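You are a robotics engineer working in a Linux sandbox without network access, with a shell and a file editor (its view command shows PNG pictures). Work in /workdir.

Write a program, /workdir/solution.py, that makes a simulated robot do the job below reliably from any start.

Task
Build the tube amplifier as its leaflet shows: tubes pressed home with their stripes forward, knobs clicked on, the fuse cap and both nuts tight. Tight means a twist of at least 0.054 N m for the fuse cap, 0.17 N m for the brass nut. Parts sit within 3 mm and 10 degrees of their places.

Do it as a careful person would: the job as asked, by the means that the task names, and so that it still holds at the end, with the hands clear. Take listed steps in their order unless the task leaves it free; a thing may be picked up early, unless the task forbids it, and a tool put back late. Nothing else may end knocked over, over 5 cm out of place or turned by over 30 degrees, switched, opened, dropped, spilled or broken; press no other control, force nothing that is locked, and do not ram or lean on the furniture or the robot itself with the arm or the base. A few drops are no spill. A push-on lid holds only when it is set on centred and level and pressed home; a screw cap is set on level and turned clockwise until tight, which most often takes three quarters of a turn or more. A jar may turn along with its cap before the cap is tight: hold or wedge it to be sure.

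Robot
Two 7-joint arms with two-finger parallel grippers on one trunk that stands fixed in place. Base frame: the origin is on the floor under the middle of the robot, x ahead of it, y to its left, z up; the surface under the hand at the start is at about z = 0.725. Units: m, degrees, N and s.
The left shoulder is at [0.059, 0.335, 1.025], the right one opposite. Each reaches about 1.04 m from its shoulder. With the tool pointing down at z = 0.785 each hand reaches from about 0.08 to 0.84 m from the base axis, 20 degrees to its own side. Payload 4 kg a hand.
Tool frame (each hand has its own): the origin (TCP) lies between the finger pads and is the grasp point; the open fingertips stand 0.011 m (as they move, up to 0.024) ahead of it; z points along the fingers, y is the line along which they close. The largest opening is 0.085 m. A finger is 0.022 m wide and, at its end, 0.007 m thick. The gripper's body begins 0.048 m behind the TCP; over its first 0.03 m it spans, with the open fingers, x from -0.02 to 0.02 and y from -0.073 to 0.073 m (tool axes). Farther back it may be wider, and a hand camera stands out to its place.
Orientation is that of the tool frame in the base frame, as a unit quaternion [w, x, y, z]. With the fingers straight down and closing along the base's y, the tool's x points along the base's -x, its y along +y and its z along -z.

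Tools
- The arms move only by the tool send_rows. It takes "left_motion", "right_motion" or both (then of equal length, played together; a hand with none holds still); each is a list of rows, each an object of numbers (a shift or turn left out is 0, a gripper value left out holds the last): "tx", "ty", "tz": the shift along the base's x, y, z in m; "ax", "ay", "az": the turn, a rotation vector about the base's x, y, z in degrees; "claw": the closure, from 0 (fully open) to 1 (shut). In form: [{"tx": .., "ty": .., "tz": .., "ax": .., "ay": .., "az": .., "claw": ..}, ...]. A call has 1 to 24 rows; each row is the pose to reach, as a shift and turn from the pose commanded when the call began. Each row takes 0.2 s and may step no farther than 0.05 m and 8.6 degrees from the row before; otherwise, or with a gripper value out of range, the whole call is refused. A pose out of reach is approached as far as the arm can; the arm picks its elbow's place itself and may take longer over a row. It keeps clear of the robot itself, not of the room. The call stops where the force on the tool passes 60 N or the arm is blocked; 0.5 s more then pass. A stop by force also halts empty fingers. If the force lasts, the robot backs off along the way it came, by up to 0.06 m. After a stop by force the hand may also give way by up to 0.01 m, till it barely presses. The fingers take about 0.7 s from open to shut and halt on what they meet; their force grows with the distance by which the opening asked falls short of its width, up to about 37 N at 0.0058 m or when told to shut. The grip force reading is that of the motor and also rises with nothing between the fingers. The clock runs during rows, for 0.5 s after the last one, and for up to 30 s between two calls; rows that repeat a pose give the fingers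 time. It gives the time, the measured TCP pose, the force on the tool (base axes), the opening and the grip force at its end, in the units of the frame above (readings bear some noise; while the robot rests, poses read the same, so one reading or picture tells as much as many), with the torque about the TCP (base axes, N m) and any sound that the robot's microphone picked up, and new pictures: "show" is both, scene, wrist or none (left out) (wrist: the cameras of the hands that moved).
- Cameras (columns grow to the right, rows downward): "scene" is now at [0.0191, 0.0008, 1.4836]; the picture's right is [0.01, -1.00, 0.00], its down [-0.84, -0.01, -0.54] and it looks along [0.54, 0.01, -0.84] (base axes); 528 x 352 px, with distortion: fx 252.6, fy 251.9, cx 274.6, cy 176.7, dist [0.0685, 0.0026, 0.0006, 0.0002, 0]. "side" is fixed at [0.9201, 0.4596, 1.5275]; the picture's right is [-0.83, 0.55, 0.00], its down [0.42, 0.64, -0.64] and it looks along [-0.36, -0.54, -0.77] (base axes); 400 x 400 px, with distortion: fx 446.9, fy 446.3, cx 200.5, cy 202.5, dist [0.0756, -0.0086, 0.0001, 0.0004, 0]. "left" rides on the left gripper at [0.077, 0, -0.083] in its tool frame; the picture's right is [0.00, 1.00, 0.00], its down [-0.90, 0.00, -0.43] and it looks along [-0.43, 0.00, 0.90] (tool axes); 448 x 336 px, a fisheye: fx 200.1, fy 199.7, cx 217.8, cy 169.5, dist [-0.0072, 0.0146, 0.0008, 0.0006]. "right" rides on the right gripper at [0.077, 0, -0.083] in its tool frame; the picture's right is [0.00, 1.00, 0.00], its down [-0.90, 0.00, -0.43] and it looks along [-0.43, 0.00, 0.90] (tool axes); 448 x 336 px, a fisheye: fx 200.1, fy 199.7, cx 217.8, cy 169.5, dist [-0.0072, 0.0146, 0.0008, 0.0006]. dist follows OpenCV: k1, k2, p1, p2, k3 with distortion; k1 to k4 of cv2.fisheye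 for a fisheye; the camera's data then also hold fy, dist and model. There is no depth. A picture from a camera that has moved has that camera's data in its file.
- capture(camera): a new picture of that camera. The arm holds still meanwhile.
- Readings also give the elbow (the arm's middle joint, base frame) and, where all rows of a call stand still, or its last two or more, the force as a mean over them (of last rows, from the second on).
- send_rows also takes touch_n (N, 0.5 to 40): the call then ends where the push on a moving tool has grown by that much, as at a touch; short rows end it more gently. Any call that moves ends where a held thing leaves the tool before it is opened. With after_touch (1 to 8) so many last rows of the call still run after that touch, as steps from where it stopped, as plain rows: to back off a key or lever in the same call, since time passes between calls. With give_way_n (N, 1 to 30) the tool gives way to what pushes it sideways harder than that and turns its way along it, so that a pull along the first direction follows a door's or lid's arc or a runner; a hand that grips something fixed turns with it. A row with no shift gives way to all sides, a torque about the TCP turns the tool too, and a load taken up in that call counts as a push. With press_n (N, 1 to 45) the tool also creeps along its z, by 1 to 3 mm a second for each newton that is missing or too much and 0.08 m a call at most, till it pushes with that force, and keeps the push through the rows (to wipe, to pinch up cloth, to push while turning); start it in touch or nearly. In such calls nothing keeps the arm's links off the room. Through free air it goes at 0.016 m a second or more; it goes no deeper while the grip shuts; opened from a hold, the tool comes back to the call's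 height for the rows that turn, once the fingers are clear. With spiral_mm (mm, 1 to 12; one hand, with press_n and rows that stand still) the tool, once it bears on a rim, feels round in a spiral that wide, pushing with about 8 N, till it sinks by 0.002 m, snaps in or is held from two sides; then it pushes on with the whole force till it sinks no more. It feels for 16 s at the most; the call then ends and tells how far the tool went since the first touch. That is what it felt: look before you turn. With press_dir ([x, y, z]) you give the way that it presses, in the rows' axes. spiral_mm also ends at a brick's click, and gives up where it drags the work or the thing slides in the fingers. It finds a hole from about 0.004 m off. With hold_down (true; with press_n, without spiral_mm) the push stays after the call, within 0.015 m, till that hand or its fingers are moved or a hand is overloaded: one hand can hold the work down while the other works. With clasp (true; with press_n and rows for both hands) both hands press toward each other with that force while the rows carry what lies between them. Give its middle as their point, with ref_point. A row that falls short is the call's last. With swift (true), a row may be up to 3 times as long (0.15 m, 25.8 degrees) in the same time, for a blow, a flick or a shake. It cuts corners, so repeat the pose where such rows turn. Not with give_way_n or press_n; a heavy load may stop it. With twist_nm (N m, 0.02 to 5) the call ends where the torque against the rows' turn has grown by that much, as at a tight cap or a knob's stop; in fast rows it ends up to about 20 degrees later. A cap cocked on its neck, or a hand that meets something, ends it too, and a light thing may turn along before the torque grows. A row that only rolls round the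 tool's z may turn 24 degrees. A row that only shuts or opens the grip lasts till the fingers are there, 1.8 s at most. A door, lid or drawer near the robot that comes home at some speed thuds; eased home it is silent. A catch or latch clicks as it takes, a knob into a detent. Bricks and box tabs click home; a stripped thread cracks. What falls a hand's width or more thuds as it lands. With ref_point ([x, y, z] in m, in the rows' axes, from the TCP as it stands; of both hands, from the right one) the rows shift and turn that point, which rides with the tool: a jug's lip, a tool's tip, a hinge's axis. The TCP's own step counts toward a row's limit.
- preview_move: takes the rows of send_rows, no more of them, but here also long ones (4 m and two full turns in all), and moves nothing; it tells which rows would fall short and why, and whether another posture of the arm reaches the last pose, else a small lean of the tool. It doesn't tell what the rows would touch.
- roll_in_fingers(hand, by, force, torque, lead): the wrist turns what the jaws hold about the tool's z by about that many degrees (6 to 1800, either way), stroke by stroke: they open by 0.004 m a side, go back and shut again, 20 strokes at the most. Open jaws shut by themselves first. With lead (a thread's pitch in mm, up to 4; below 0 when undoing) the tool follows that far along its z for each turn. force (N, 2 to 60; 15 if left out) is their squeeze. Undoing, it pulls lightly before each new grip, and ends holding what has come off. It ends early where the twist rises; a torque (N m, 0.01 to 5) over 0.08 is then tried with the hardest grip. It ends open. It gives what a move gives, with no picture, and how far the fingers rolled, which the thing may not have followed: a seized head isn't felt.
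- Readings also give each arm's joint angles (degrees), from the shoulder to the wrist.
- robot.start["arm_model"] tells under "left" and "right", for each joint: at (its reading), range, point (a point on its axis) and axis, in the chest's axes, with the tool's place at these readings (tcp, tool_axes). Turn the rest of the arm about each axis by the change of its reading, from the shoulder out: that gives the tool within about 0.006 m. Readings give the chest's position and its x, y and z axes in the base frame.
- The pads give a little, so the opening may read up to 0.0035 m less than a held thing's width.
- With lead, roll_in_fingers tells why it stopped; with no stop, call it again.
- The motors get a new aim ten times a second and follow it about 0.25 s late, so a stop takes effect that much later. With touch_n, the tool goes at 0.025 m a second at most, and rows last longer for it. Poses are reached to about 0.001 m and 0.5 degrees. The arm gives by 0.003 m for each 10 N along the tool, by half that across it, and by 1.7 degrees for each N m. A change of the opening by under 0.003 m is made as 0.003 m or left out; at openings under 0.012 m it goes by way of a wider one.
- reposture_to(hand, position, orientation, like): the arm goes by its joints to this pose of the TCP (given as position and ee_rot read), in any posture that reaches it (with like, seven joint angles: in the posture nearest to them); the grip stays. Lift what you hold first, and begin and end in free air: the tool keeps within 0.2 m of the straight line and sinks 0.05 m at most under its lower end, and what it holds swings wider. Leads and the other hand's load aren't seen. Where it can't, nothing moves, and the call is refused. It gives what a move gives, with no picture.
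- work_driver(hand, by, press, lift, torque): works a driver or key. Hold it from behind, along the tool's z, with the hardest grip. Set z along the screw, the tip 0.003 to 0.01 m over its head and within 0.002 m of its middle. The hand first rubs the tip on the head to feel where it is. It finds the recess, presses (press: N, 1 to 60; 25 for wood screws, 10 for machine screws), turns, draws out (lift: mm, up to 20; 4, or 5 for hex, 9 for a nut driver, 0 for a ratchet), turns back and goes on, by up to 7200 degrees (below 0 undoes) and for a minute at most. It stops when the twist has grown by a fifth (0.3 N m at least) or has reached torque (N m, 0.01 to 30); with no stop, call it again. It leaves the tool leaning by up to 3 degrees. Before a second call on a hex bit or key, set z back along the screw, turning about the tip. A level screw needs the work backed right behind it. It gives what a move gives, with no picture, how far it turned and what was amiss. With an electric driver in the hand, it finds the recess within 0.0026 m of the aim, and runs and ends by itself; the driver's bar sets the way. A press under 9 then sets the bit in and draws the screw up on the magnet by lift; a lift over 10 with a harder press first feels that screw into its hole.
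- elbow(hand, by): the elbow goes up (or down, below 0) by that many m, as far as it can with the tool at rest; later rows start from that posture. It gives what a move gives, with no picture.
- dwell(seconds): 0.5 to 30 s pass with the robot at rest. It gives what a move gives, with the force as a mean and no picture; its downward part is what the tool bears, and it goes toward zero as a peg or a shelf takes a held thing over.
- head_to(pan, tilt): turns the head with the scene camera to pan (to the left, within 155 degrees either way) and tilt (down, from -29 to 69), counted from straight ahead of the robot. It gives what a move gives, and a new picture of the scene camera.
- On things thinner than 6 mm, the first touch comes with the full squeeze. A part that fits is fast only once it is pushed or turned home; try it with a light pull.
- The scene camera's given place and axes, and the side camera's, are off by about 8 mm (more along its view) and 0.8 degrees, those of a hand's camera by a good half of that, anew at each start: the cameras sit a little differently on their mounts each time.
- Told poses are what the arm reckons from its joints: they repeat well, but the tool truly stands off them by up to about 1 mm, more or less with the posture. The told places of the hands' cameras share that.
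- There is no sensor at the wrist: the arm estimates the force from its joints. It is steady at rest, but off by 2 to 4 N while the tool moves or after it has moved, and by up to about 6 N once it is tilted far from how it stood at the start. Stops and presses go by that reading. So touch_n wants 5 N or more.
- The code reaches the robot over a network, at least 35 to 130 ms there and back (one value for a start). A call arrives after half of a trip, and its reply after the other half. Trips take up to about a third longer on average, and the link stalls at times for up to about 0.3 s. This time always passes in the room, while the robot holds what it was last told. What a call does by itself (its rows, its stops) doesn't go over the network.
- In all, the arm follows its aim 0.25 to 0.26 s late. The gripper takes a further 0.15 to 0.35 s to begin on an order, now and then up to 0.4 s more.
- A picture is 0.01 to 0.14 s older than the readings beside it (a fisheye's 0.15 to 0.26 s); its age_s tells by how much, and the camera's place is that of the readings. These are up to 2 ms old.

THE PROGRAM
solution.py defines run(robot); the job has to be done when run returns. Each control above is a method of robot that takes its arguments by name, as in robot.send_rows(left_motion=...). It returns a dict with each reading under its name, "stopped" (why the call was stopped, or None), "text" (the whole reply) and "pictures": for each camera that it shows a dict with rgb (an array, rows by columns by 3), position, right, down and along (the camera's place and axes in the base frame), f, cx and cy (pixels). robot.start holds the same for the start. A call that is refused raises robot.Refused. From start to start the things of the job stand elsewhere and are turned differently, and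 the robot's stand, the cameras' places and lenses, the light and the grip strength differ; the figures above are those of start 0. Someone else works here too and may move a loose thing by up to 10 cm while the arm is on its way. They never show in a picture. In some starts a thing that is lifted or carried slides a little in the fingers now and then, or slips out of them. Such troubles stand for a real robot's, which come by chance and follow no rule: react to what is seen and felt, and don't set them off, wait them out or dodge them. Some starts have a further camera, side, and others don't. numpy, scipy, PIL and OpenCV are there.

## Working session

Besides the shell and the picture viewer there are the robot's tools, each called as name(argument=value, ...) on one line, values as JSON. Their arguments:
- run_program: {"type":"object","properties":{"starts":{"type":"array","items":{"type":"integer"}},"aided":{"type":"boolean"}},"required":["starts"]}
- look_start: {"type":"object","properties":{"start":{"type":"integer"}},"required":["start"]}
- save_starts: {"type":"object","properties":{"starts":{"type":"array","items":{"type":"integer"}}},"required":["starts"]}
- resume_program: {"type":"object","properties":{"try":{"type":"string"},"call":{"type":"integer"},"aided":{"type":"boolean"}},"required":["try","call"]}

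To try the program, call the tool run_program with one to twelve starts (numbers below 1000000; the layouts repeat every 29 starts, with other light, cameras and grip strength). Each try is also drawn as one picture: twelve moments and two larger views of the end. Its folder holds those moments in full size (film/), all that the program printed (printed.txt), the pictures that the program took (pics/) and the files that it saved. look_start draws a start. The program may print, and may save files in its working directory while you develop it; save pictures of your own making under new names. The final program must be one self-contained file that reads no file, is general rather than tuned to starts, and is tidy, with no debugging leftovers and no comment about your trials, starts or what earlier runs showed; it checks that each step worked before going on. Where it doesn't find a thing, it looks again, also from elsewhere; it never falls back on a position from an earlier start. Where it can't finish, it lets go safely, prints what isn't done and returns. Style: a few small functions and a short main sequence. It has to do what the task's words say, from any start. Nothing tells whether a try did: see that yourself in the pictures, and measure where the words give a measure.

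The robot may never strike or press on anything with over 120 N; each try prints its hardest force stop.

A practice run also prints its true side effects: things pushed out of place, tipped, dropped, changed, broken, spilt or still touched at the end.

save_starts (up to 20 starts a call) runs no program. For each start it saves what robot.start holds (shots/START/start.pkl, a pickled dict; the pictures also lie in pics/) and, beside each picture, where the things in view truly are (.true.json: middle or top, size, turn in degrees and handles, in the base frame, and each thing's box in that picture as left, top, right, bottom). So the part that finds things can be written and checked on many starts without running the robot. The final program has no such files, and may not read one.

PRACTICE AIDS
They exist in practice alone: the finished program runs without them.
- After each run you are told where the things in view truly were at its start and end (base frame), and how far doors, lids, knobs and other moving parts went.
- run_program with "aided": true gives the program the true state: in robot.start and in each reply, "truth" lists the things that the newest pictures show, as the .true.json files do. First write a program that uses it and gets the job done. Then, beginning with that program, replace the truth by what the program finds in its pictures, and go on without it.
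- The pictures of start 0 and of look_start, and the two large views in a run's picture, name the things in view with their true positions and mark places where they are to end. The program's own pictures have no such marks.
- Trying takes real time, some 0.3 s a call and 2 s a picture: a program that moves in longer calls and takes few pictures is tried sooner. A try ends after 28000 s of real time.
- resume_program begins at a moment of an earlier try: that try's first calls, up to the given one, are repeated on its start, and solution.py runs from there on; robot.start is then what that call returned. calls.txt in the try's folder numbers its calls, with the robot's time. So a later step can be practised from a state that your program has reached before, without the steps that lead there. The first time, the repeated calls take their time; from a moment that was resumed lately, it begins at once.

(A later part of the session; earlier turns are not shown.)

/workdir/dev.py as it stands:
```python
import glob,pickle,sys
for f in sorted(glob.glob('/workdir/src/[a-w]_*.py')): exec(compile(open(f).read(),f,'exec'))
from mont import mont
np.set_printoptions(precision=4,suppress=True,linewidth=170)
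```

run_program(starts=[321,324,325,326,327,328,329,330,331,332,333])

```text
start 321: the program ran to its end; ended at 2524 s after 1282 calls; force stops 0; side effects: none; picture: runs/034_start321/film.png
truly, at the start (base frame, m): amplifier chassis middle [0.486, 0.026, 0.776], turned 17.0 degrees; transformer cover middle [0.522, 0.217, 0.755], turned -91.0 degrees; fuse middle [0.713, -0.238, 0.751], turned -90.0 degrees; guard plate middle [0.703, 0.002, 0.749], turned -90.0 degrees; spacer middle [0.688, -0.181, 0.752], turned -84.0 degrees; spacer middle [0.586, -0.231, 0.752], turned 110.0 degrees; large tube middle [0.713, 0.245, 0.787], turned -90.0 degrees; large tube middle [0.569, 0.182, 0.774], turned -77.0 degrees; small tube middle [0.424, 0.222, 0.74], turned 163.0 degrees; small tube middle [0.585, 0.254, 0.75], turned -17.0 degrees; brass nut middle [0.579, -0.144, 0.741], turned -18.0 degrees; brass nut middle [0.613, -0.185, 0.741], turned 168.0 degrees; amplifier knob middle [0.564, -0.289, 0.737], turned 135.0 degrees; amplifier knob middle [0.529, -0.252, 0.743], turned 141.0 degrees; amplifier knob middle [0.45, -0.233, 0.737], turned -86.0 degrees; fuse cap middle [0.637, -0.137, 0.745], turned -104.0 degrees
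truly, at the end (base frame, m): amplifier chassis middle [0.484, 0.027, 0.775], turned 16.0 degrees; transformer cover middle [0.44, 0.065, 0.787], turned -163.0 degrees; fuse middle [0.54, 0.096, 0.786], turned -164.0 degrees; guard plate middle [0.484, 0.021, 0.805], turned -164.0 degrees; spacer middle [0.373, -0.011, 0.782], turned -13.0 degrees; spacer middle [0.596, 0.055, 0.789], turned -135.0 degrees; large tube middle [0.422, 0.004, 0.817], turned 16.0 degrees; large tube middle [0.545, 0.04, 0.82], turned 19.0 degrees; small tube middle [0.505, 0.028, 0.809], turned 14.0 degrees; small tube middle [0.463, 0.016, 0.807], turned 14.0 degrees; brass nut middle [0.372, -0.011, 0.81], turned 177.0 degrees; brass nut middle [0.596, 0.055, 0.817], turned 145.0 degrees; amplifier knob middle [0.498, -0.023, 0.78], turned 64.0 degrees; amplifier knob middle [0.441, -0.04, 0.778], turned 116.0 degrees; amplifier knob middle [0.556, -0.006, 0.781], turned 25.0 degrees; fuse cap middle [0.541, 0.096, 0.796], turned -78.0 degrees
cover: the cover slipped out of the fingers
right small tube: the right small tube has shifted in the fingers
The amplifier is built.

start 324: the program ran to its end; ended at 2188 s after 1101 calls; force stops 0; side effects: none; picture: runs/034_start324/film.png
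truly, at the start (base frame, m): amplifier chassis middle [0.563, -0.048, 0.778], turned -90.0 degrees; transformer cover middle [0.5, 0.203, 0.755], turned 91.0 degrees; guard plate middle [0.703, -0.048, 0.749], turned -90.0 degrees; spacer middle [0.457, -0.142, 0.742], turned 177.0 degrees; spacer middle [0.672, -0.341, 0.732], turned -179.0 degrees; large tube middle [0.713, 0.195, 0.787], turned -90.0 degrees; large tube middle [0.713, 0.131, 0.787], turned -90.0 degrees; small tube middle [0.643, 0.256, 0.74], turned 73.0 degrees; small tube middle [0.556, 0.123, 0.75], turned 103.0 degrees; brass nut middle [0.667, -0.229, 0.741], turned 48.0 degrees; brass nut middle [0.555, -0.331, 0.731], turned -177.0 degrees; amplifier knob middle [0.608, -0.215, 0.743], turned -29.0 degrees; amplifier knob middle [0.487, -0.364, 0.733], turned 8.0 degrees; amplifier knob middle [0.585, -0.267, 0.743], turned -71.0 degrees; fuse cap middle [0.713, -0.228, 0.745], turned -90.0 degrees; green work mat middle [0.608, -0.048, 0.738], turned -90.0 degrees
truly, at the end (base frame, m): amplifier chassis middle [0.564, -0.047, 0.778], turned -90.0 degrees; transformer cover middle [0.613, -0.017, 0.791], turned -90.0 degrees; guard plate middle [0.559, -0.048, 0.807], turned -90.0 degrees; spacer middle [0.558, 0.069, 0.788], turned -31.0 degrees; spacer middle [0.559, -0.164, 0.788], turned -92.0 degrees; large tube middle [0.559, -0.111, 0.821], turned -90.0 degrees; large tube middle [0.558, 0.017, 0.821], turned -90.0 degrees; small tube middle [0.558, -0.025, 0.811], turned -90.0 degrees; small tube middle [0.559, -0.069, 0.811], turned -89.0 degrees; brass nut middle [0.558, 0.07, 0.816], turned 61.0 degrees; brass nut middle [0.559, -0.164, 0.816], turned -155.0 degrees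; amplifier knob middle [0.512, -0.047, 0.782], turned -101.0 degrees; amplifier knob middle [0.511, 0.013, 0.782], turned 76.0 degrees; amplifier knob middle [0.512, -0.107, 0.782], turned -94.0 degrees; fuse cap middle [0.614, -0.122, 0.797], turned 66.0 degrees; orange t-shirt middle [0.63, 0.382, 0.752], its own corners (two of the hem, then the upper outer ends) [[0.613, 0.314, 0.726], [0.518, 0.448, 0.732], [0.655, 0.459, 0.727], [0.642, 0.381, 0.726]], the middle of its top edge [0.657, 0.445, 0.731], 20% lying open
The amplifier is built.

start 325: the program ran to its end; ended at 2078 s after 1060 calls; force stops 0; side effects: none; picture: runs/034_start325/film.png
truly, at the start (base frame, m): amplifier chassis middle [0.544, 0.011, 0.776], turned 23.0 degrees; transformer cover middle [0.54, 0.179, 0.755], turned -172.0 degrees; guard plate middle [0.753, 0.002, 0.749], turned -90.0 degrees; spacer middle [0.695, -0.208, 0.752], turned 43.0 degrees; spacer middle [0.807, -0.07, 0.742], turned -58.0 degrees; large tube middle [0.763, 0.245, 0.787], turned -90.0 degrees; large tube middle [0.763, 0.181, 0.787], turned -90.0 degrees; small tube middle [0.671, 0.322, 0.744], turned -163.0 degrees; small tube middle [0.624, 0.193, 0.75], turned 153.0 degrees; brass nut middle [0.591, -0.215, 0.741], turned -90.0 degrees; brass nut middle [0.588, -0.141, 0.741], turned -10.0 degrees; amplifier knob middle [0.64, -0.301, 0.733], turned -42.0 degrees; amplifier knob middle [0.504, -0.209, 0.733], turned 140.0 degrees; amplifier knob middle [0.655, -0.155, 0.743], turned -128.0 degrees; fuse cap middle [0.751, -0.278, 0.735], turned 12.0 degrees; green work mat middle [0.658, 0.002, 0.738], turned -90.0 degrees
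truly, at the end (base frame, m): amplifier chassis middle [0.542, 0.012, 0.776], turned 22.0 degrees; transformer cover middle [0.496, 0.047, 0.787], turned -158.0 degrees; guard plate middle [0.543, 0.007, 0.805], turned 22.0 degrees; spacer middle [0.436, -0.036, 0.782], turned -90.0 degrees; spacer middle [0.652, 0.051, 0.789], turned -158.0 degrees; large tube middle [0.602, 0.031, 0.821], turned 24.0 degrees; large tube middle [0.483, -0.017, 0.817], turned 22.0 degrees; small tube middle [0.563, 0.016, 0.809], turned 24.0 degrees; small tube middle [0.523, -0.001, 0.808], turned 24.0 degrees; brass nut middle [0.434, -0.037, 0.81], turned 42.0 degrees; brass nut middle [0.651, 0.051, 0.817], turned -91.0 degrees; amplifier knob middle [0.562, -0.036, 0.78], turned -111.0 degrees; amplifier knob middle [0.617, -0.014, 0.782], turned -103.0 degrees; amplifier knob middle [0.506, -0.059, 0.778], turned -125.0 degrees; fuse cap middle [0.592, 0.086, 0.796], turned -47.0 degrees; folded orange t-shirt middle [0.643, -0.441, 0.756], turned -89.0 degrees
left knob: the knob is no longer where it was
middle knob: the knob slipped out of the fingers
The amplifier is built.

start 326: the program ran to its end; ended at 2233 s after 1188 calls; force stops 0; side effects: none; picture: runs/034_start326/film.png
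truly, at the start (base frame, m): amplifier chassis middle [0.45, -0.031, 0.774], turned -159.0 degrees; transformer cover middle [0.555, 0.138, 0.755], turned -10.0 degrees; guard plate middle [0.703, -0.048, 0.749], turned -90.0 degrees; spacer middle [0.756, -0.177, 0.742], turned -87.0 degrees; spacer middle [0.46, -0.296, 0.742], turned -97.0 degrees; large tube middle [0.315, 0.222, 0.744], turned 166.0 degrees; large tube middle [0.674, 0.25, 0.743], turned 105.0 degrees; small tube middle [0.571, 0.273, 0.741], turned -129.0 degrees; small tube middle [0.77, 0.148, 0.76], turned -99.0 degrees; brass nut middle [0.743, -0.325, 0.737], turned 138.0 degrees; brass nut middle [0.676, -0.274, 0.741], turned -5.0 degrees; amplifier knob middle [0.555, -0.228, 0.743], turned -179.0 degrees; amplifier knob middle [0.502, -0.227, 0.743], turned 9.0 degrees; amplifier knob middle [0.665, -0.231, 0.743], turned -141.0 degrees; fuse cap middle [0.573, -0.306, 0.745], turned 71.0 degrees; orange t-shirt middle [0.629, 0.383, 0.752], its own corners (two of the hem, then the upper outer ends) [[0.613, 0.314, 0.726], [0.518, 0.449, 0.732], [0.655, 0.46, 0.727], [0.642, 0.381, 0.726]], the middle of its top edge [0.656, 0.445, 0.731], 20% lying open
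truly, at the end (base frame, m): amplifier chassis middle [0.449, -0.032, 0.774], turned -159.0 degrees; transformer cover middle [0.495, -0.067, 0.789], turned -159.0 degrees; guard plate middle [0.446, -0.027, 0.803], turned -159.0 degrees; spacer middle [0.338, -0.069, 0.779], turned 157.0 degrees; spacer middle [0.556, 0.015, 0.789], turned 126.0 degrees; large tube middle [0.386, -0.05, 0.814], turned -160.0 degrees; large tube middle [0.505, -0.004, 0.82], turned -161.0 degrees; small tube middle [0.425, -0.035, 0.806], turned -158.0 degrees; small tube middle [0.466, -0.019, 0.808], turned -159.0 degrees; brass nut middle [0.337, -0.069, 0.807], turned 90.0 degrees; brass nut middle [0.555, 0.015, 0.817], turned 17.0 degrees; amplifier knob middle [0.43, 0.017, 0.777], turned -22.0 degrees; amplifier knob middle [0.374, -0.005, 0.774], turned 172.0 degrees; amplifier knob middle [0.486, 0.039, 0.78], turned 22.0 degrees; fuse cap middle [0.396, -0.105, 0.791], turned 99.0 degrees; orange t-shirt middle [0.629, 0.383, 0.752], its own corners (two of the hem, then the upper outer ends) [[0.613, 0.314, 0.726], [0.518, 0.449, 0.732], [0.655, 0.46, 0.727], [0.642, 0.381, 0.726]], the middle of its top edge [0.656, 0.445, 0.731], 20% lying open
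left small tube: the left small tube has shifted in the fingers
left small tube: the left small tube has shifted in the fingers
The amplifier is built.

start 327: the program ran to its end; ended at 2484 s after 1319 calls; force stops 0; side effects: none; picture: runs/034_start327/film.png
truly, at the start (base frame, m): amplifier chassis middle [0.497, -0.118, 0.776], turned 2.0 degrees; transformer cover middle [0.487, 0.143, 0.755], turned -131.0 degrees; guard plate middle [0.703, -0.048, 0.749], turned -90.0 degrees; spacer middle [0.735, -0.33, 0.742], turned 38.0 degrees; spacer middle [0.757, -0.185, 0.742], turned 173.0 degrees; large tube middle [0.495, 0.042, 0.754], turned 77.0 degrees; large tube middle [0.539, 0.28, 0.744], turned -69.0 degrees; small tube middle [0.567, 0.068, 0.75], turned -118.0 degrees; small tube middle [0.677, 0.247, 0.74], turned 58.0 degrees; brass nut middle [0.583, -0.228, 0.741], turned -13.0 degrees; brass nut middle [0.622, -0.285, 0.741], turned 73.0 degrees; amplifier knob middle [0.5, -0.264, 0.743], turned 145.0 degrees; amplifier knob middle [0.488, -0.341, 0.737], turned -171.0 degrees; amplifier knob middle [0.663, -0.278, 0.743], turned -174.0 degrees; fuse cap middle [0.77, -0.271, 0.735], turned -87.0 degrees; folded orange t-shirt middle [0.593, -0.491, 0.756], turned -89.0 degrees
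truly, at the end (base frame, m): amplifier chassis middle [0.495, -0.118, 0.776], turned 1.0 degrees; transformer cover middle [0.464, -0.069, 0.788], turned -179.0 degrees; guard plate middle [0.495, -0.123, 0.805], turned 1.0 degrees; spacer middle [0.378, -0.125, 0.783], turned 174.0 degrees; spacer middle [0.612, -0.121, 0.788], turned -74.0 degrees; large tube middle [0.431, -0.124, 0.817], turned -2.0 degrees; large tube middle [0.559, -0.122, 0.82], turned 0.0 degrees; small tube middle [0.517, -0.122, 0.809], turned 1.0 degrees; small tube middle [0.473, -0.123, 0.808], turned 2.0 degrees; brass nut middle [0.612, -0.121, 0.816], turned -126.0 degrees; brass nut middle [0.378, -0.125, 0.811], turned 32.0 degrees; amplifier knob middle [0.436, -0.171, 0.778], turned 109.0 degrees; amplifier knob middle [0.496, -0.17, 0.779], turned -175.0 degrees; amplifier knob middle [0.556, -0.169, 0.781], turned -178.0 degrees; fuse cap middle [0.569, -0.066, 0.796], turned -111.0 degrees; orange t-shirt middle [0.629, 0.383, 0.752], its own corners (two of the hem, then the upper outer ends) [[0.613, 0.314, 0.726], [0.518, 0.449, 0.732], [0.655, 0.46, 0.727], [0.642, 0.381, 0.726]], the middle of its top edge [0.656, 0.445, 0.731], 20% lying open
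right small tube: the right small tube has shifted in the fingers
right spacer: the grip on the spacer failed
The amplifier is built.

start 328: the program ran to its end; ended at 2092 s after 1107 calls; force stops 0; side effects: none; picture: runs/034_start328/film.png
truly, at the start (base frame, m): amplifier chassis middle [0.479, -0.062, 0.775], turned -160.0 degrees; transformer cover middle [0.488, 0.115, 0.755], turned -8.0 degrees; guard plate middle [0.703, -0.042, 0.749], turned -89.0 degrees; spacer middle [0.621, -0.279, 0.752], turned -108.0 degrees; spacer middle [0.514, -0.274, 0.752], turned -7.0 degrees; large tube middle [0.709, 0.201, 0.787], turned -89.0 degrees; large tube middle [0.71, 0.137, 0.787], turned -89.0 degrees; small tube middle [0.624, 0.199, 0.776], turned -89.0 degrees; small tube middle [0.482, 0.307, 0.74], turned -98.0 degrees; brass nut middle [0.572, -0.309, 0.741], turned -10.0 degrees; brass nut middle [0.67, -0.284, 0.741], turned 0.0 degrees; amplifier knob middle [0.489, -0.212, 0.743], turned -106.0 degrees; amplifier knob middle [0.432, -0.312, 0.733], turned 112.0 degrees; amplifier knob middle [0.65, -0.325, 0.739], turned 67.0 degrees; fuse cap middle [0.714, -0.195, 0.745], turned 99.0 degrees; green work mat middle [0.608, -0.044, 0.738], turned -89.0 degrees
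truly, at the end (base frame, m): amplifier chassis middle [0.475, -0.061, 0.775], turned -161.0 degrees; transformer cover middle [0.519, -0.099, 0.79], turned -162.0 degrees; guard plate middle [0.473, -0.056, 0.805], turned -161.0 degrees; spacer middle [0.584, -0.019, 0.789], turned 124.0 degrees; spacer middle [0.362, -0.094, 0.781], turned -54.0 degrees; large tube middle [0.532, -0.036, 0.82], turned -161.0 degrees; large tube middle [0.411, -0.077, 0.816], turned -160.0 degrees; small tube middle [0.493, -0.049, 0.808], turned -161.0 degrees; small tube middle [0.451, -0.064, 0.807], turned -161.0 degrees; brass nut middle [0.361, -0.094, 0.809], turned 90.0 degrees; brass nut middle [0.583, -0.019, 0.817], turned -150.0 degrees; amplifier knob middle [0.458, -0.012, 0.778], turned 60.0 degrees; amplifier knob middle [0.515, 0.007, 0.78], turned 174.0 degrees; amplifier knob middle [0.401, -0.031, 0.776], turned -126.0 degrees; fuse cap middle [0.419, -0.133, 0.792], turned -67.0 degrees; orange t-shirt middle [0.629, 0.383, 0.752], its own corners (two of the hem, then the upper outer ends) [[0.613, 0.314, 0.726], [0.518, 0.449, 0.732], [0.655, 0.459, 0.727], [0.642, 0.381, 0.726]], the middle of its top edge [0.657, 0.445, 0.731], 20% lying open
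left large tube: the left large tube has shifted in the fingers
left knob: the grip on the knob failed
The amplifier is built.

start 329: the program ran to its end; ended at 2225 s after 1138 calls; force stops 0; side effects: none; picture: runs/034_start329/film.png
truly, at the start (base frame, m): amplifier chassis middle [0.563, 0.052, 0.778], turned -90.0 degrees; transformer cover middle [0.482, 0.282, 0.755], turned -180.0 degrees; guard plate middle [0.703, 0.052, 0.749], turned -90.0 degrees; spacer middle [0.594, -0.174, 0.752], turned 22.0 degrees; spacer middle [0.704, -0.161, 0.752], turned 166.0 degrees; large tube middle [0.555, 0.26, 0.754], turned 134.0 degrees; large tube middle [0.713, 0.231, 0.787], turned -90.0 degrees; small tube middle [0.626, 0.354, 0.74], turned 92.0 degrees; small tube middle [0.628, 0.231, 0.776], turned -90.0 degrees; brass nut middle [0.463, -0.223, 0.737], turned 44.0 degrees; brass nut middle [0.755, -0.142, 0.737], turned -154.0 degrees; amplifier knob middle [0.55, -0.112, 0.743], turned -94.0 degrees; amplifier knob middle [0.532, -0.194, 0.743], turned 156.0 degrees; amplifier knob middle [0.455, -0.089, 0.738], turned -66.0 degrees; fuse cap middle [0.743, -0.244, 0.735], turned -12.0 degrees; orange t-shirt middle [0.629, 0.483, 0.752], its own corners (two of the hem, then the upper outer ends) [[0.613, 0.414, 0.726], [0.518, 0.549, 0.732], [0.655, 0.56, 0.727], [0.642, 0.481, 0.726]], the middle of its top edge [0.656, 0.545, 0.731], 20% lying open
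truly, at the end (base frame, m): amplifier chassis middle [0.562, 0.053, 0.778], turned -90.0 degrees; transformer cover middle [0.613, 0.082, 0.791], turned -90.0 degrees; guard plate middle [0.557, 0.053, 0.807], turned -90.0 degrees; spacer middle [0.557, 0.169, 0.788], turned -31.0 degrees; spacer middle [0.557, -0.065, 0.788], turned -122.0 degrees; large tube middle [0.557, -0.011, 0.821], turned -91.0 degrees; large tube middle [0.557, 0.117, 0.821], turned -88.0 degrees; small tube middle [0.557, 0.031, 0.811], turned -91.0 degrees; small tube middle [0.557, 0.075, 0.811], turned -92.0 degrees; brass nut middle [0.557, 0.17, 0.816], turned -103.0 degrees; brass nut middle [0.558, -0.064, 0.816], turned 156.0 degrees; amplifier knob middle [0.51, 0.052, 0.782], turned -11.0 degrees; amplifier knob middle [0.51, -0.008, 0.782], turned 43.0 degrees; amplifier knob middle [0.51, 0.112, 0.782], turned 29.0 degrees; fuse cap middle [0.612, -0.022, 0.797], turned -155.0 degrees; folded orange t-shirt middle [0.593, -0.391, 0.756], turned -89.0 degrees
fuse cap: the fuse cap is no longer where it was
The amplifier is built.

start 330: the program ran to its end; ended at 2008 s after 1032 calls; force stops 0; side effects: none; picture: runs/034_start330/film.png
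truly, at the start (base frame, m): amplifier chassis middle [0.519, -0.011, 0.778], turned 94.0 degrees; transformer cover middle [0.492, 0.209, 0.755], turned 114.0 degrees; guard plate middle [0.7, -0.013, 0.749], turned -90.0 degrees; spacer middle [0.558, -0.257, 0.752], turned -150.0 degrees; spacer middle [0.744, -0.187, 0.752], turned 20.0 degrees; large tube middle [0.576, 0.223, 0.754], turned 7.0 degrees; large tube middle [0.709, 0.167, 0.787], turned -90.0 degrees; small tube middle [0.633, 0.067, 0.75], turned -13.0 degrees; small tube middle [0.624, 0.166, 0.776], turned -90.0 degrees; brass nut middle [0.56, -0.333, 0.731], turned -24.0 degrees; brass nut middle [0.65, -0.282, 0.741], turned 161.0 degrees; amplifier knob middle [0.528, -0.188, 0.743], turned -108.0 degrees; amplifier knob middle [0.634, -0.214, 0.743], turned -179.0 degrees; amplifier knob middle [0.597, -0.202, 0.743], turned -88.0 degrees; fuse cap middle [0.63, -0.054, 0.745], turned -121.0 degrees; green work mat middle [0.605, -0.013, 0.738], turned -90.0 degrees
truly, at the end (base frame, m): amplifier chassis middle [0.52, -0.011, 0.778], turned 93.0 degrees; transformer cover middle [0.473, -0.045, 0.791], turned 93.0 degrees; guard plate middle [0.524, -0.01, 0.807], turned 93.0 degrees; spacer middle [0.532, -0.128, 0.788], turned 167.0 degrees; spacer middle [0.517, 0.106, 0.788], turned 174.0 degrees; large tube middle [0.521, 0.053, 0.821], turned 94.0 degrees; large tube middle [0.529, -0.075, 0.821], turned 93.0 degrees; small tube middle [0.523, 0.011, 0.811], turned 91.0 degrees; small tube middle [0.526, -0.033, 0.811], turned 94.0 degrees; brass nut middle [0.518, 0.106, 0.816], turned 179.0 degrees; brass nut middle [0.532, -0.128, 0.816], turned 150.0 degrees; amplifier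 knob middle [0.575, -0.068, 0.782], turned -45.0 degrees; amplifier knob middle [0.568, 0.052, 0.782], turned -56.0 degrees; amplifier knob middle [0.572, -0.008, 0.782], turned -39.0 degrees; fuse cap middle [0.465, 0.061, 0.797], turned -57.0 degrees; orange t-shirt middle [0.629, 0.383, 0.752], its own corners (two of the hem, then the upper outer ends) [[0.613, 0.314, 0.726], [0.518, 0.449, 0.732], [0.655, 0.459, 0.727], [0.642, 0.381, 0.726]], the middle of its top edge [0.657, 0.445, 0.731], 20% lying open
The amplifier is built.

start 331: the program ran to its end; ended at 2807 s after 1398 calls; force stops 0; side effects: none; picture: runs/034_start331/film.png
truly, at the start (base frame, m): amplifier chassis middle [0.526, -0.008, 0.775], turned 35.0 degrees; transformer cover middle [0.558, 0.22, 0.755], turned -98.0 degrees; guard plate middle [0.756, 0.01, 0.749], turned -89.0 degrees; spacer middle [0.729, -0.287, 0.732], turned -178.0 degrees; spacer middle [0.747, -0.141, 0.752], turned 62.0 degrees; large tube middle [0.836, 0.251, 0.744], turned -33.0 degrees; large tube middle [0.763, 0.19, 0.787], turned -89.0 degrees; small tube middle [0.649, 0.314, 0.741], turned 97.0 degrees; small tube middle [0.711, 0.341, 0.74], turned -10.0 degrees; brass nut middle [0.604, -0.192, 0.741], turned 169.0 degrees; brass nut middle [0.771, -0.186, 0.741], turned 168.0 degrees; amplifier knob middle [0.67, -0.28, 0.733], turned 136.0 degrees; amplifier knob middle [0.538, -0.181, 0.743], turned 72.0 degrees; amplifier knob middle [0.713, -0.182, 0.743], turned 13.0 degrees; fuse cap middle [0.597, -0.228, 0.745], turned -92.0 degrees; green work mat middle [0.661, 0.009, 0.738], turned -89.0 degrees
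truly, at the end (base frame, m): amplifier chassis middle [0.52, -0.008, 0.775], turned 32.0 degrees; transformer cover middle [0.468, 0.019, 0.785], turned 32.0 degrees; guard plate middle [0.521, -0.012, 0.804], turned 33.0 degrees; spacer middle [0.621, 0.051, 0.79], turned -114.0 degrees; spacer middle [0.423, -0.075, 0.78], turned -157.0 degrees; large tube middle [0.466, -0.046, 0.815], turned 33.0 degrees; large tube middle [0.574, 0.022, 0.821], turned 31.0 degrees; small tube middle [0.502, -0.024, 0.807], turned 32.0 degrees; small tube middle [0.539, 0.0, 0.809], turned 31.0 degrees; brass nut middle [0.619, 0.051, 0.818], turned 15.0 degrees; brass nut middle [0.422, -0.075, 0.808], turned 14.0 degrees; amplifier knob middle [0.497, -0.084, 0.777], turned 164.0 degrees; amplifier knob middle [0.598, -0.019, 0.783], turned 84.0 degrees; amplifier knob middle [0.548, -0.052, 0.78], turned -90.0 degrees; fuse cap middle [0.555, 0.075, 0.796], turned 119.0 degrees; folded orange t-shirt middle [0.643, -0.441, 0.756], turned -89.0 degrees
left small tube: the left small tube has shifted in the fingers
left small tube: the left small tube has shifted in the fingers
right small tube: the right small tube has shifted in the fingers
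guard plate: the guard plate is not home
The amplifier is built.

start 332: the program ran to its end; ended at 2074 s after 1131 calls; force stops 0; side effects: none; picture: runs/034_start332/film.png
truly, at the start (base frame, m): amplifier chassis middle [0.563, 0.002, 0.778], turned -90.0 degrees; transformer cover middle [0.488, 0.244, 0.755], turned -118.0 degrees; fuse middle [0.713, -0.238, 0.751], turned -90.0 degrees; guard plate middle [0.703, 0.002, 0.749], turned -90.0 degrees; spacer middle [0.516, -0.231, 0.752], turned -157.0 degrees; spacer middle [0.456, -0.255, 0.742], turned -174.0 degrees; large tube middle [0.713, 0.245, 0.787], turned -90.0 degrees; large tube middle [0.713, 0.181, 0.787], turned -90.0 degrees; small tube middle [0.622, 0.183, 0.776], turned 13.0 degrees; small tube middle [0.528, 0.336, 0.741], turned -62.0 degrees; brass nut middle [0.564, -0.172, 0.741], turned -22.0 degrees; brass nut middle [0.603, -0.281, 0.731], turned -103.0 degrees; amplifier knob middle [0.518, -0.166, 0.743], turned -33.0 degrees; amplifier knob middle [0.456, -0.195, 0.738], turned 19.0 degrees; amplifier knob middle [0.515, -0.279, 0.738], turned -64.0 degrees; fuse cap middle [0.665, -0.252, 0.745], turned -52.0 degrees
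truly, at the end (base frame, m): amplifier chassis middle [0.563, 0.003, 0.778], turned -90.0 degrees; transformer cover middle [0.613, 0.033, 0.791], turned -90.0 degrees; fuse middle [0.614, -0.072, 0.787], turned -150.0 degrees; guard plate middle [0.558, 0.002, 0.807], turned -90.0 degrees; spacer middle [0.558, 0.12, 0.788], turned 134.0 degrees; spacer middle [0.558, -0.114, 0.788], turned 116.0 degrees; large tube middle [0.558, -0.061, 0.821], turned -92.0 degrees; large tube middle [0.558, 0.067, 0.821], turned -90.0 degrees; small tube middle [0.558, 0.025, 0.811], turned -89.0 degrees; small tube middle [0.558, -0.019, 0.811], turned -92.0 degrees; brass nut middle [0.558, -0.114, 0.816], turned -64.0 degrees; brass nut middle [0.558, 0.12, 0.816], turned -131.0 degrees; amplifier knob middle [0.511, 0.003, 0.782], turned 49.0 degrees; amplifier knob middle [0.511, 0.063, 0.782], turned 148.0 degrees; amplifier knob middle [0.511, -0.057, 0.782], turned 48.0 degrees; fuse cap middle [0.613, -0.072, 0.797], turned 93.0 degrees
left small tube: the left small tube has shifted in the fingers
The amplifier is built.

start 333: the program ran to its end; ended at 1964 s after 1088 calls; force stops 0; side effects: none; picture: runs/034_start333/film.png
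truly, at the start (base frame, m): amplifier chassis middle [0.51, 0.027, 0.775], turned 2.0 degrees; transformer cover middle [0.5, 0.19, 0.752], turned -119.0 degrees; guard plate middle [0.749, 0.018, 0.749], turned -90.0 degrees; spacer middle [0.776, -0.197, 0.752], turned -78.0 degrees; spacer middle [0.719, -0.132, 0.752], turned -91.0 degrees; large tube middle [0.759, 0.261, 0.787], turned -90.0 degrees; large tube middle [0.624, 0.264, 0.754], turned 2.0 degrees; small tube middle [0.566, 0.267, 0.75], turned -19.0 degrees; small tube middle [0.569, 0.182, 0.751], turned -20.0 degrees; brass nut middle [0.691, 0.014, 0.741], turned -153.0 degrees; brass nut middle [0.798, -0.278, 0.731], turned 42.0 degrees; amplifier knob middle [0.529, -0.232, 0.743], turned -98.0 degrees; amplifier knob middle [0.583, -0.089, 0.743], turned 40.0 degrees; amplifier knob middle [0.602, -0.244, 0.743], turned 117.0 degrees; fuse cap middle [0.635, -0.088, 0.745], turned -70.0 degrees; folded orange t-shirt middle [0.643, -0.441, 0.756], turned -89.0 degrees
truly, at the end (base frame, m): amplifier chassis middle [0.508, 0.028, 0.775], turned 1.0 degrees; transformer cover middle [0.475, 0.077, 0.786], turned -179.0 degrees; guard plate middle [0.506, 0.023, 0.804], turned 1.0 degrees; spacer middle [0.624, 0.025, 0.791], turned 46.0 degrees; spacer middle [0.39, 0.021, 0.778], turned 168.0 degrees; large tube middle [0.569, 0.024, 0.821], turned 2.0 degrees; large tube middle [0.442, 0.022, 0.814], turned 1.0 degrees; small tube middle [0.528, 0.023, 0.808], turned 4.0 degrees; small tube middle [0.484, 0.023, 0.806], turned 2.0 degrees; brass nut middle [0.389, 0.021, 0.806], turned 43.0 degrees; brass nut middle [0.623, 0.025, 0.819], turned -163.0 degrees; amplifier knob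 middle [0.508, -0.024, 0.778], turned -131.0 degrees; amplifier knob middle [0.448, -0.025, 0.775], turned -1.0 degrees; amplifier knob middle [0.568, -0.023, 0.782], turned 163.0 degrees; fuse cap middle [0.581, 0.079, 0.798], turned -94.0 degrees; folded orange t-shirt middle [0.643, -0.441, 0.756], turned -89.0 degrees
The amplifier is built.
```

```bash
cd /workdir && cmp solution.py final_034.py && echo same && python - <<'E'
src=open('t61.py').read()
head,tail=src.split('D={')[0],'K=dict'+src.split('K=dict')[1]
D={
321:'484 27 775 16|c 440 65 787|p 484 21 805|s 373 -11 782|s 596 55 789|L 422 4 817 16|L 545 40 820 19|S 505 28 809 14|S 463 16 807 14|n 372 -11 810|n 596 55 817|k 498 -23 780|k 441 -40 778|k 556 -6 781|f 541 96 796',
324:'564 -47 778 -90|c 613 -17 791|p 559 -48 807|s 558 69 788|s 559 -164 788|L 559 -111 821 -90|L 558 17 821 -90|S 558 -25 811 -90|S 559 -69 811 -89|n 558 70 816|n 559 -164 816|k 512 -47 782|k 511 13 782|k 512 -107 782|f 614 -122 797',
325:'542 12 776 22|c 496 47 787|p 543 7 805|s 436 -36 782|s 652 51 789|L 602 31 821 24|L 483 -17 817 22|S 563 16 809 24|S 523 -1 808 24|n 434 -37 810|n 651 51 817|k 562 -36 780|k 617 -14 782|k 506 -59 778|f 592 86 796',
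326:'449 -32 774 -159|c 495 -67 789|p 446 -27 803|s 338 -69 779|s 556 15 789|L 386 -50 814 -160|L 505 -4 820 -161|S 425 -35 806 -158|S 466 -19 808 -159|n 337 -69 807|n 555 15 817|k 430 17 777|k 374 -5 774|k 486 39 780|f 396 -105 791',
327:'495 -118 776 1|c 464 -69 788|p 495 -123 805|s 378 -125 783|s 612 -121 788|L 431 -124 817 -2|L 559 -122 820 0|S 517 -122 809 1|S 473 -123 808 2|n 612 -121 816|n 378 -125 811|k 436 -171 778|k 496 -170 779|k 556 -169 781|f 569 -66 796',
328:'475 -61 775 -161|c 519 -99 790|p 473 -56 805|s 584 -19 789|s 362 -94 781|L 532 -36 820 -161|L 411 -77 816 -160|S 493 -49 808 -161|S 451 -64 807 -161|n 361 -94 809|n 583 -19 817|k 458 -12 778|k 515 7 780|k 401 -31 776|f 419 -133 792',
329:'562 53 778 -90|c 613 82 791|p 557 53 807|s 557 169 788|s 557 -65 788|L 557 -11 821 -91|L 557 117 821 -88|S 557 31 811 -91|S 557 75 811 -92|n 557 170 816|n 558 -64 816|k 510 52 782|k 510 -8 782|k 510 112 782|f 612 -22 797',
330:'520 -11 778 93|c 473 -45 791|p 524 -10 807|s 532 -128 788|s 517 106 788|L 521 53 821 94|L 529 -75 821 93|S 523 11 811 91|S 526 -33 811 94|n 518 106 816|n 532 -128 816|k 575 -68 782|k 568 52 782|k 572 -8 782|f 465 61 797',
331:'520 -8 775 32|c 468 19 785|p 521 -12 804|s 621 51 790|s 423 -75 780|L 466 -46 815 33|L 574 22 821 31|S 502 -24 807 32|S 539 0 809 31|n 619 51 818|n 422 -75 808|k 497 -84 777|k 598 -19 783|k 548 -52 780|f 555 75 796',
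332:'563 3 778 -90|c 613 33 791|p 558 2 807|s 558 120 788|s 558 -114 788|L 558 -61 821 -92|L 558 67 821 -90|S 558 25 811 -89|S 558 -19 811 -92|n 558 -114 816|n 558 120 816|k 511 3 782|k 511 63 782|k 511 -57 782|f 613 -72 797',
333:'508 28 775 1|c 475 77 786|p 506 23 804|s 624 25 791|s 390 21 778|L 569 24 821 2|L 442 22 814 1|S 528 23 808 4|S 484 23 806 2|n 389 21 806|n 623 25 819|k 508 -24 778|k 448 -25 775|k 568 -23 782|f 581 79 798'}
exec(head); exec(tail)
E
```

```text
same
321 seats 14 worst 1.2 mm (cover) tube yaws [0, 3, -2, -2]
324 seats 14 worst 1.0 mm (guard plate) tube yaws [0, 0, 0, 1]
325 seats 14 worst 1.0 mm (left spacer) tube yaws [2, 0, 2, 2]
326 seats 14 worst 0.8 mm (right knob) tube yaws [-1, -2, 1, 0]
327 seats 14 worst 0.9 mm (left large tube) tube yaws [-3, -1, 0, 1]
328 seats 14 worst 1.3 mm (guard plate) tube yaws [0, 1, 0, 0]
329 seats 14 worst 1.1 mm (cover) tube yaws [-1, 2, -1, -2]
330 seats 14 worst 1.5 mm (cover) tube yaws [1, 0, -2, 1]
331 seats 14 worst 1.1 mm (cover) tube yaws [1, -1, 0, -1]
332 seats 14 worst 0.9 mm (guard plate) tube yaws [-2, 0, 1, -2]
333 seats 14 worst 1.2 mm (cover) tube yaws [1, 0, 3, 1]
```

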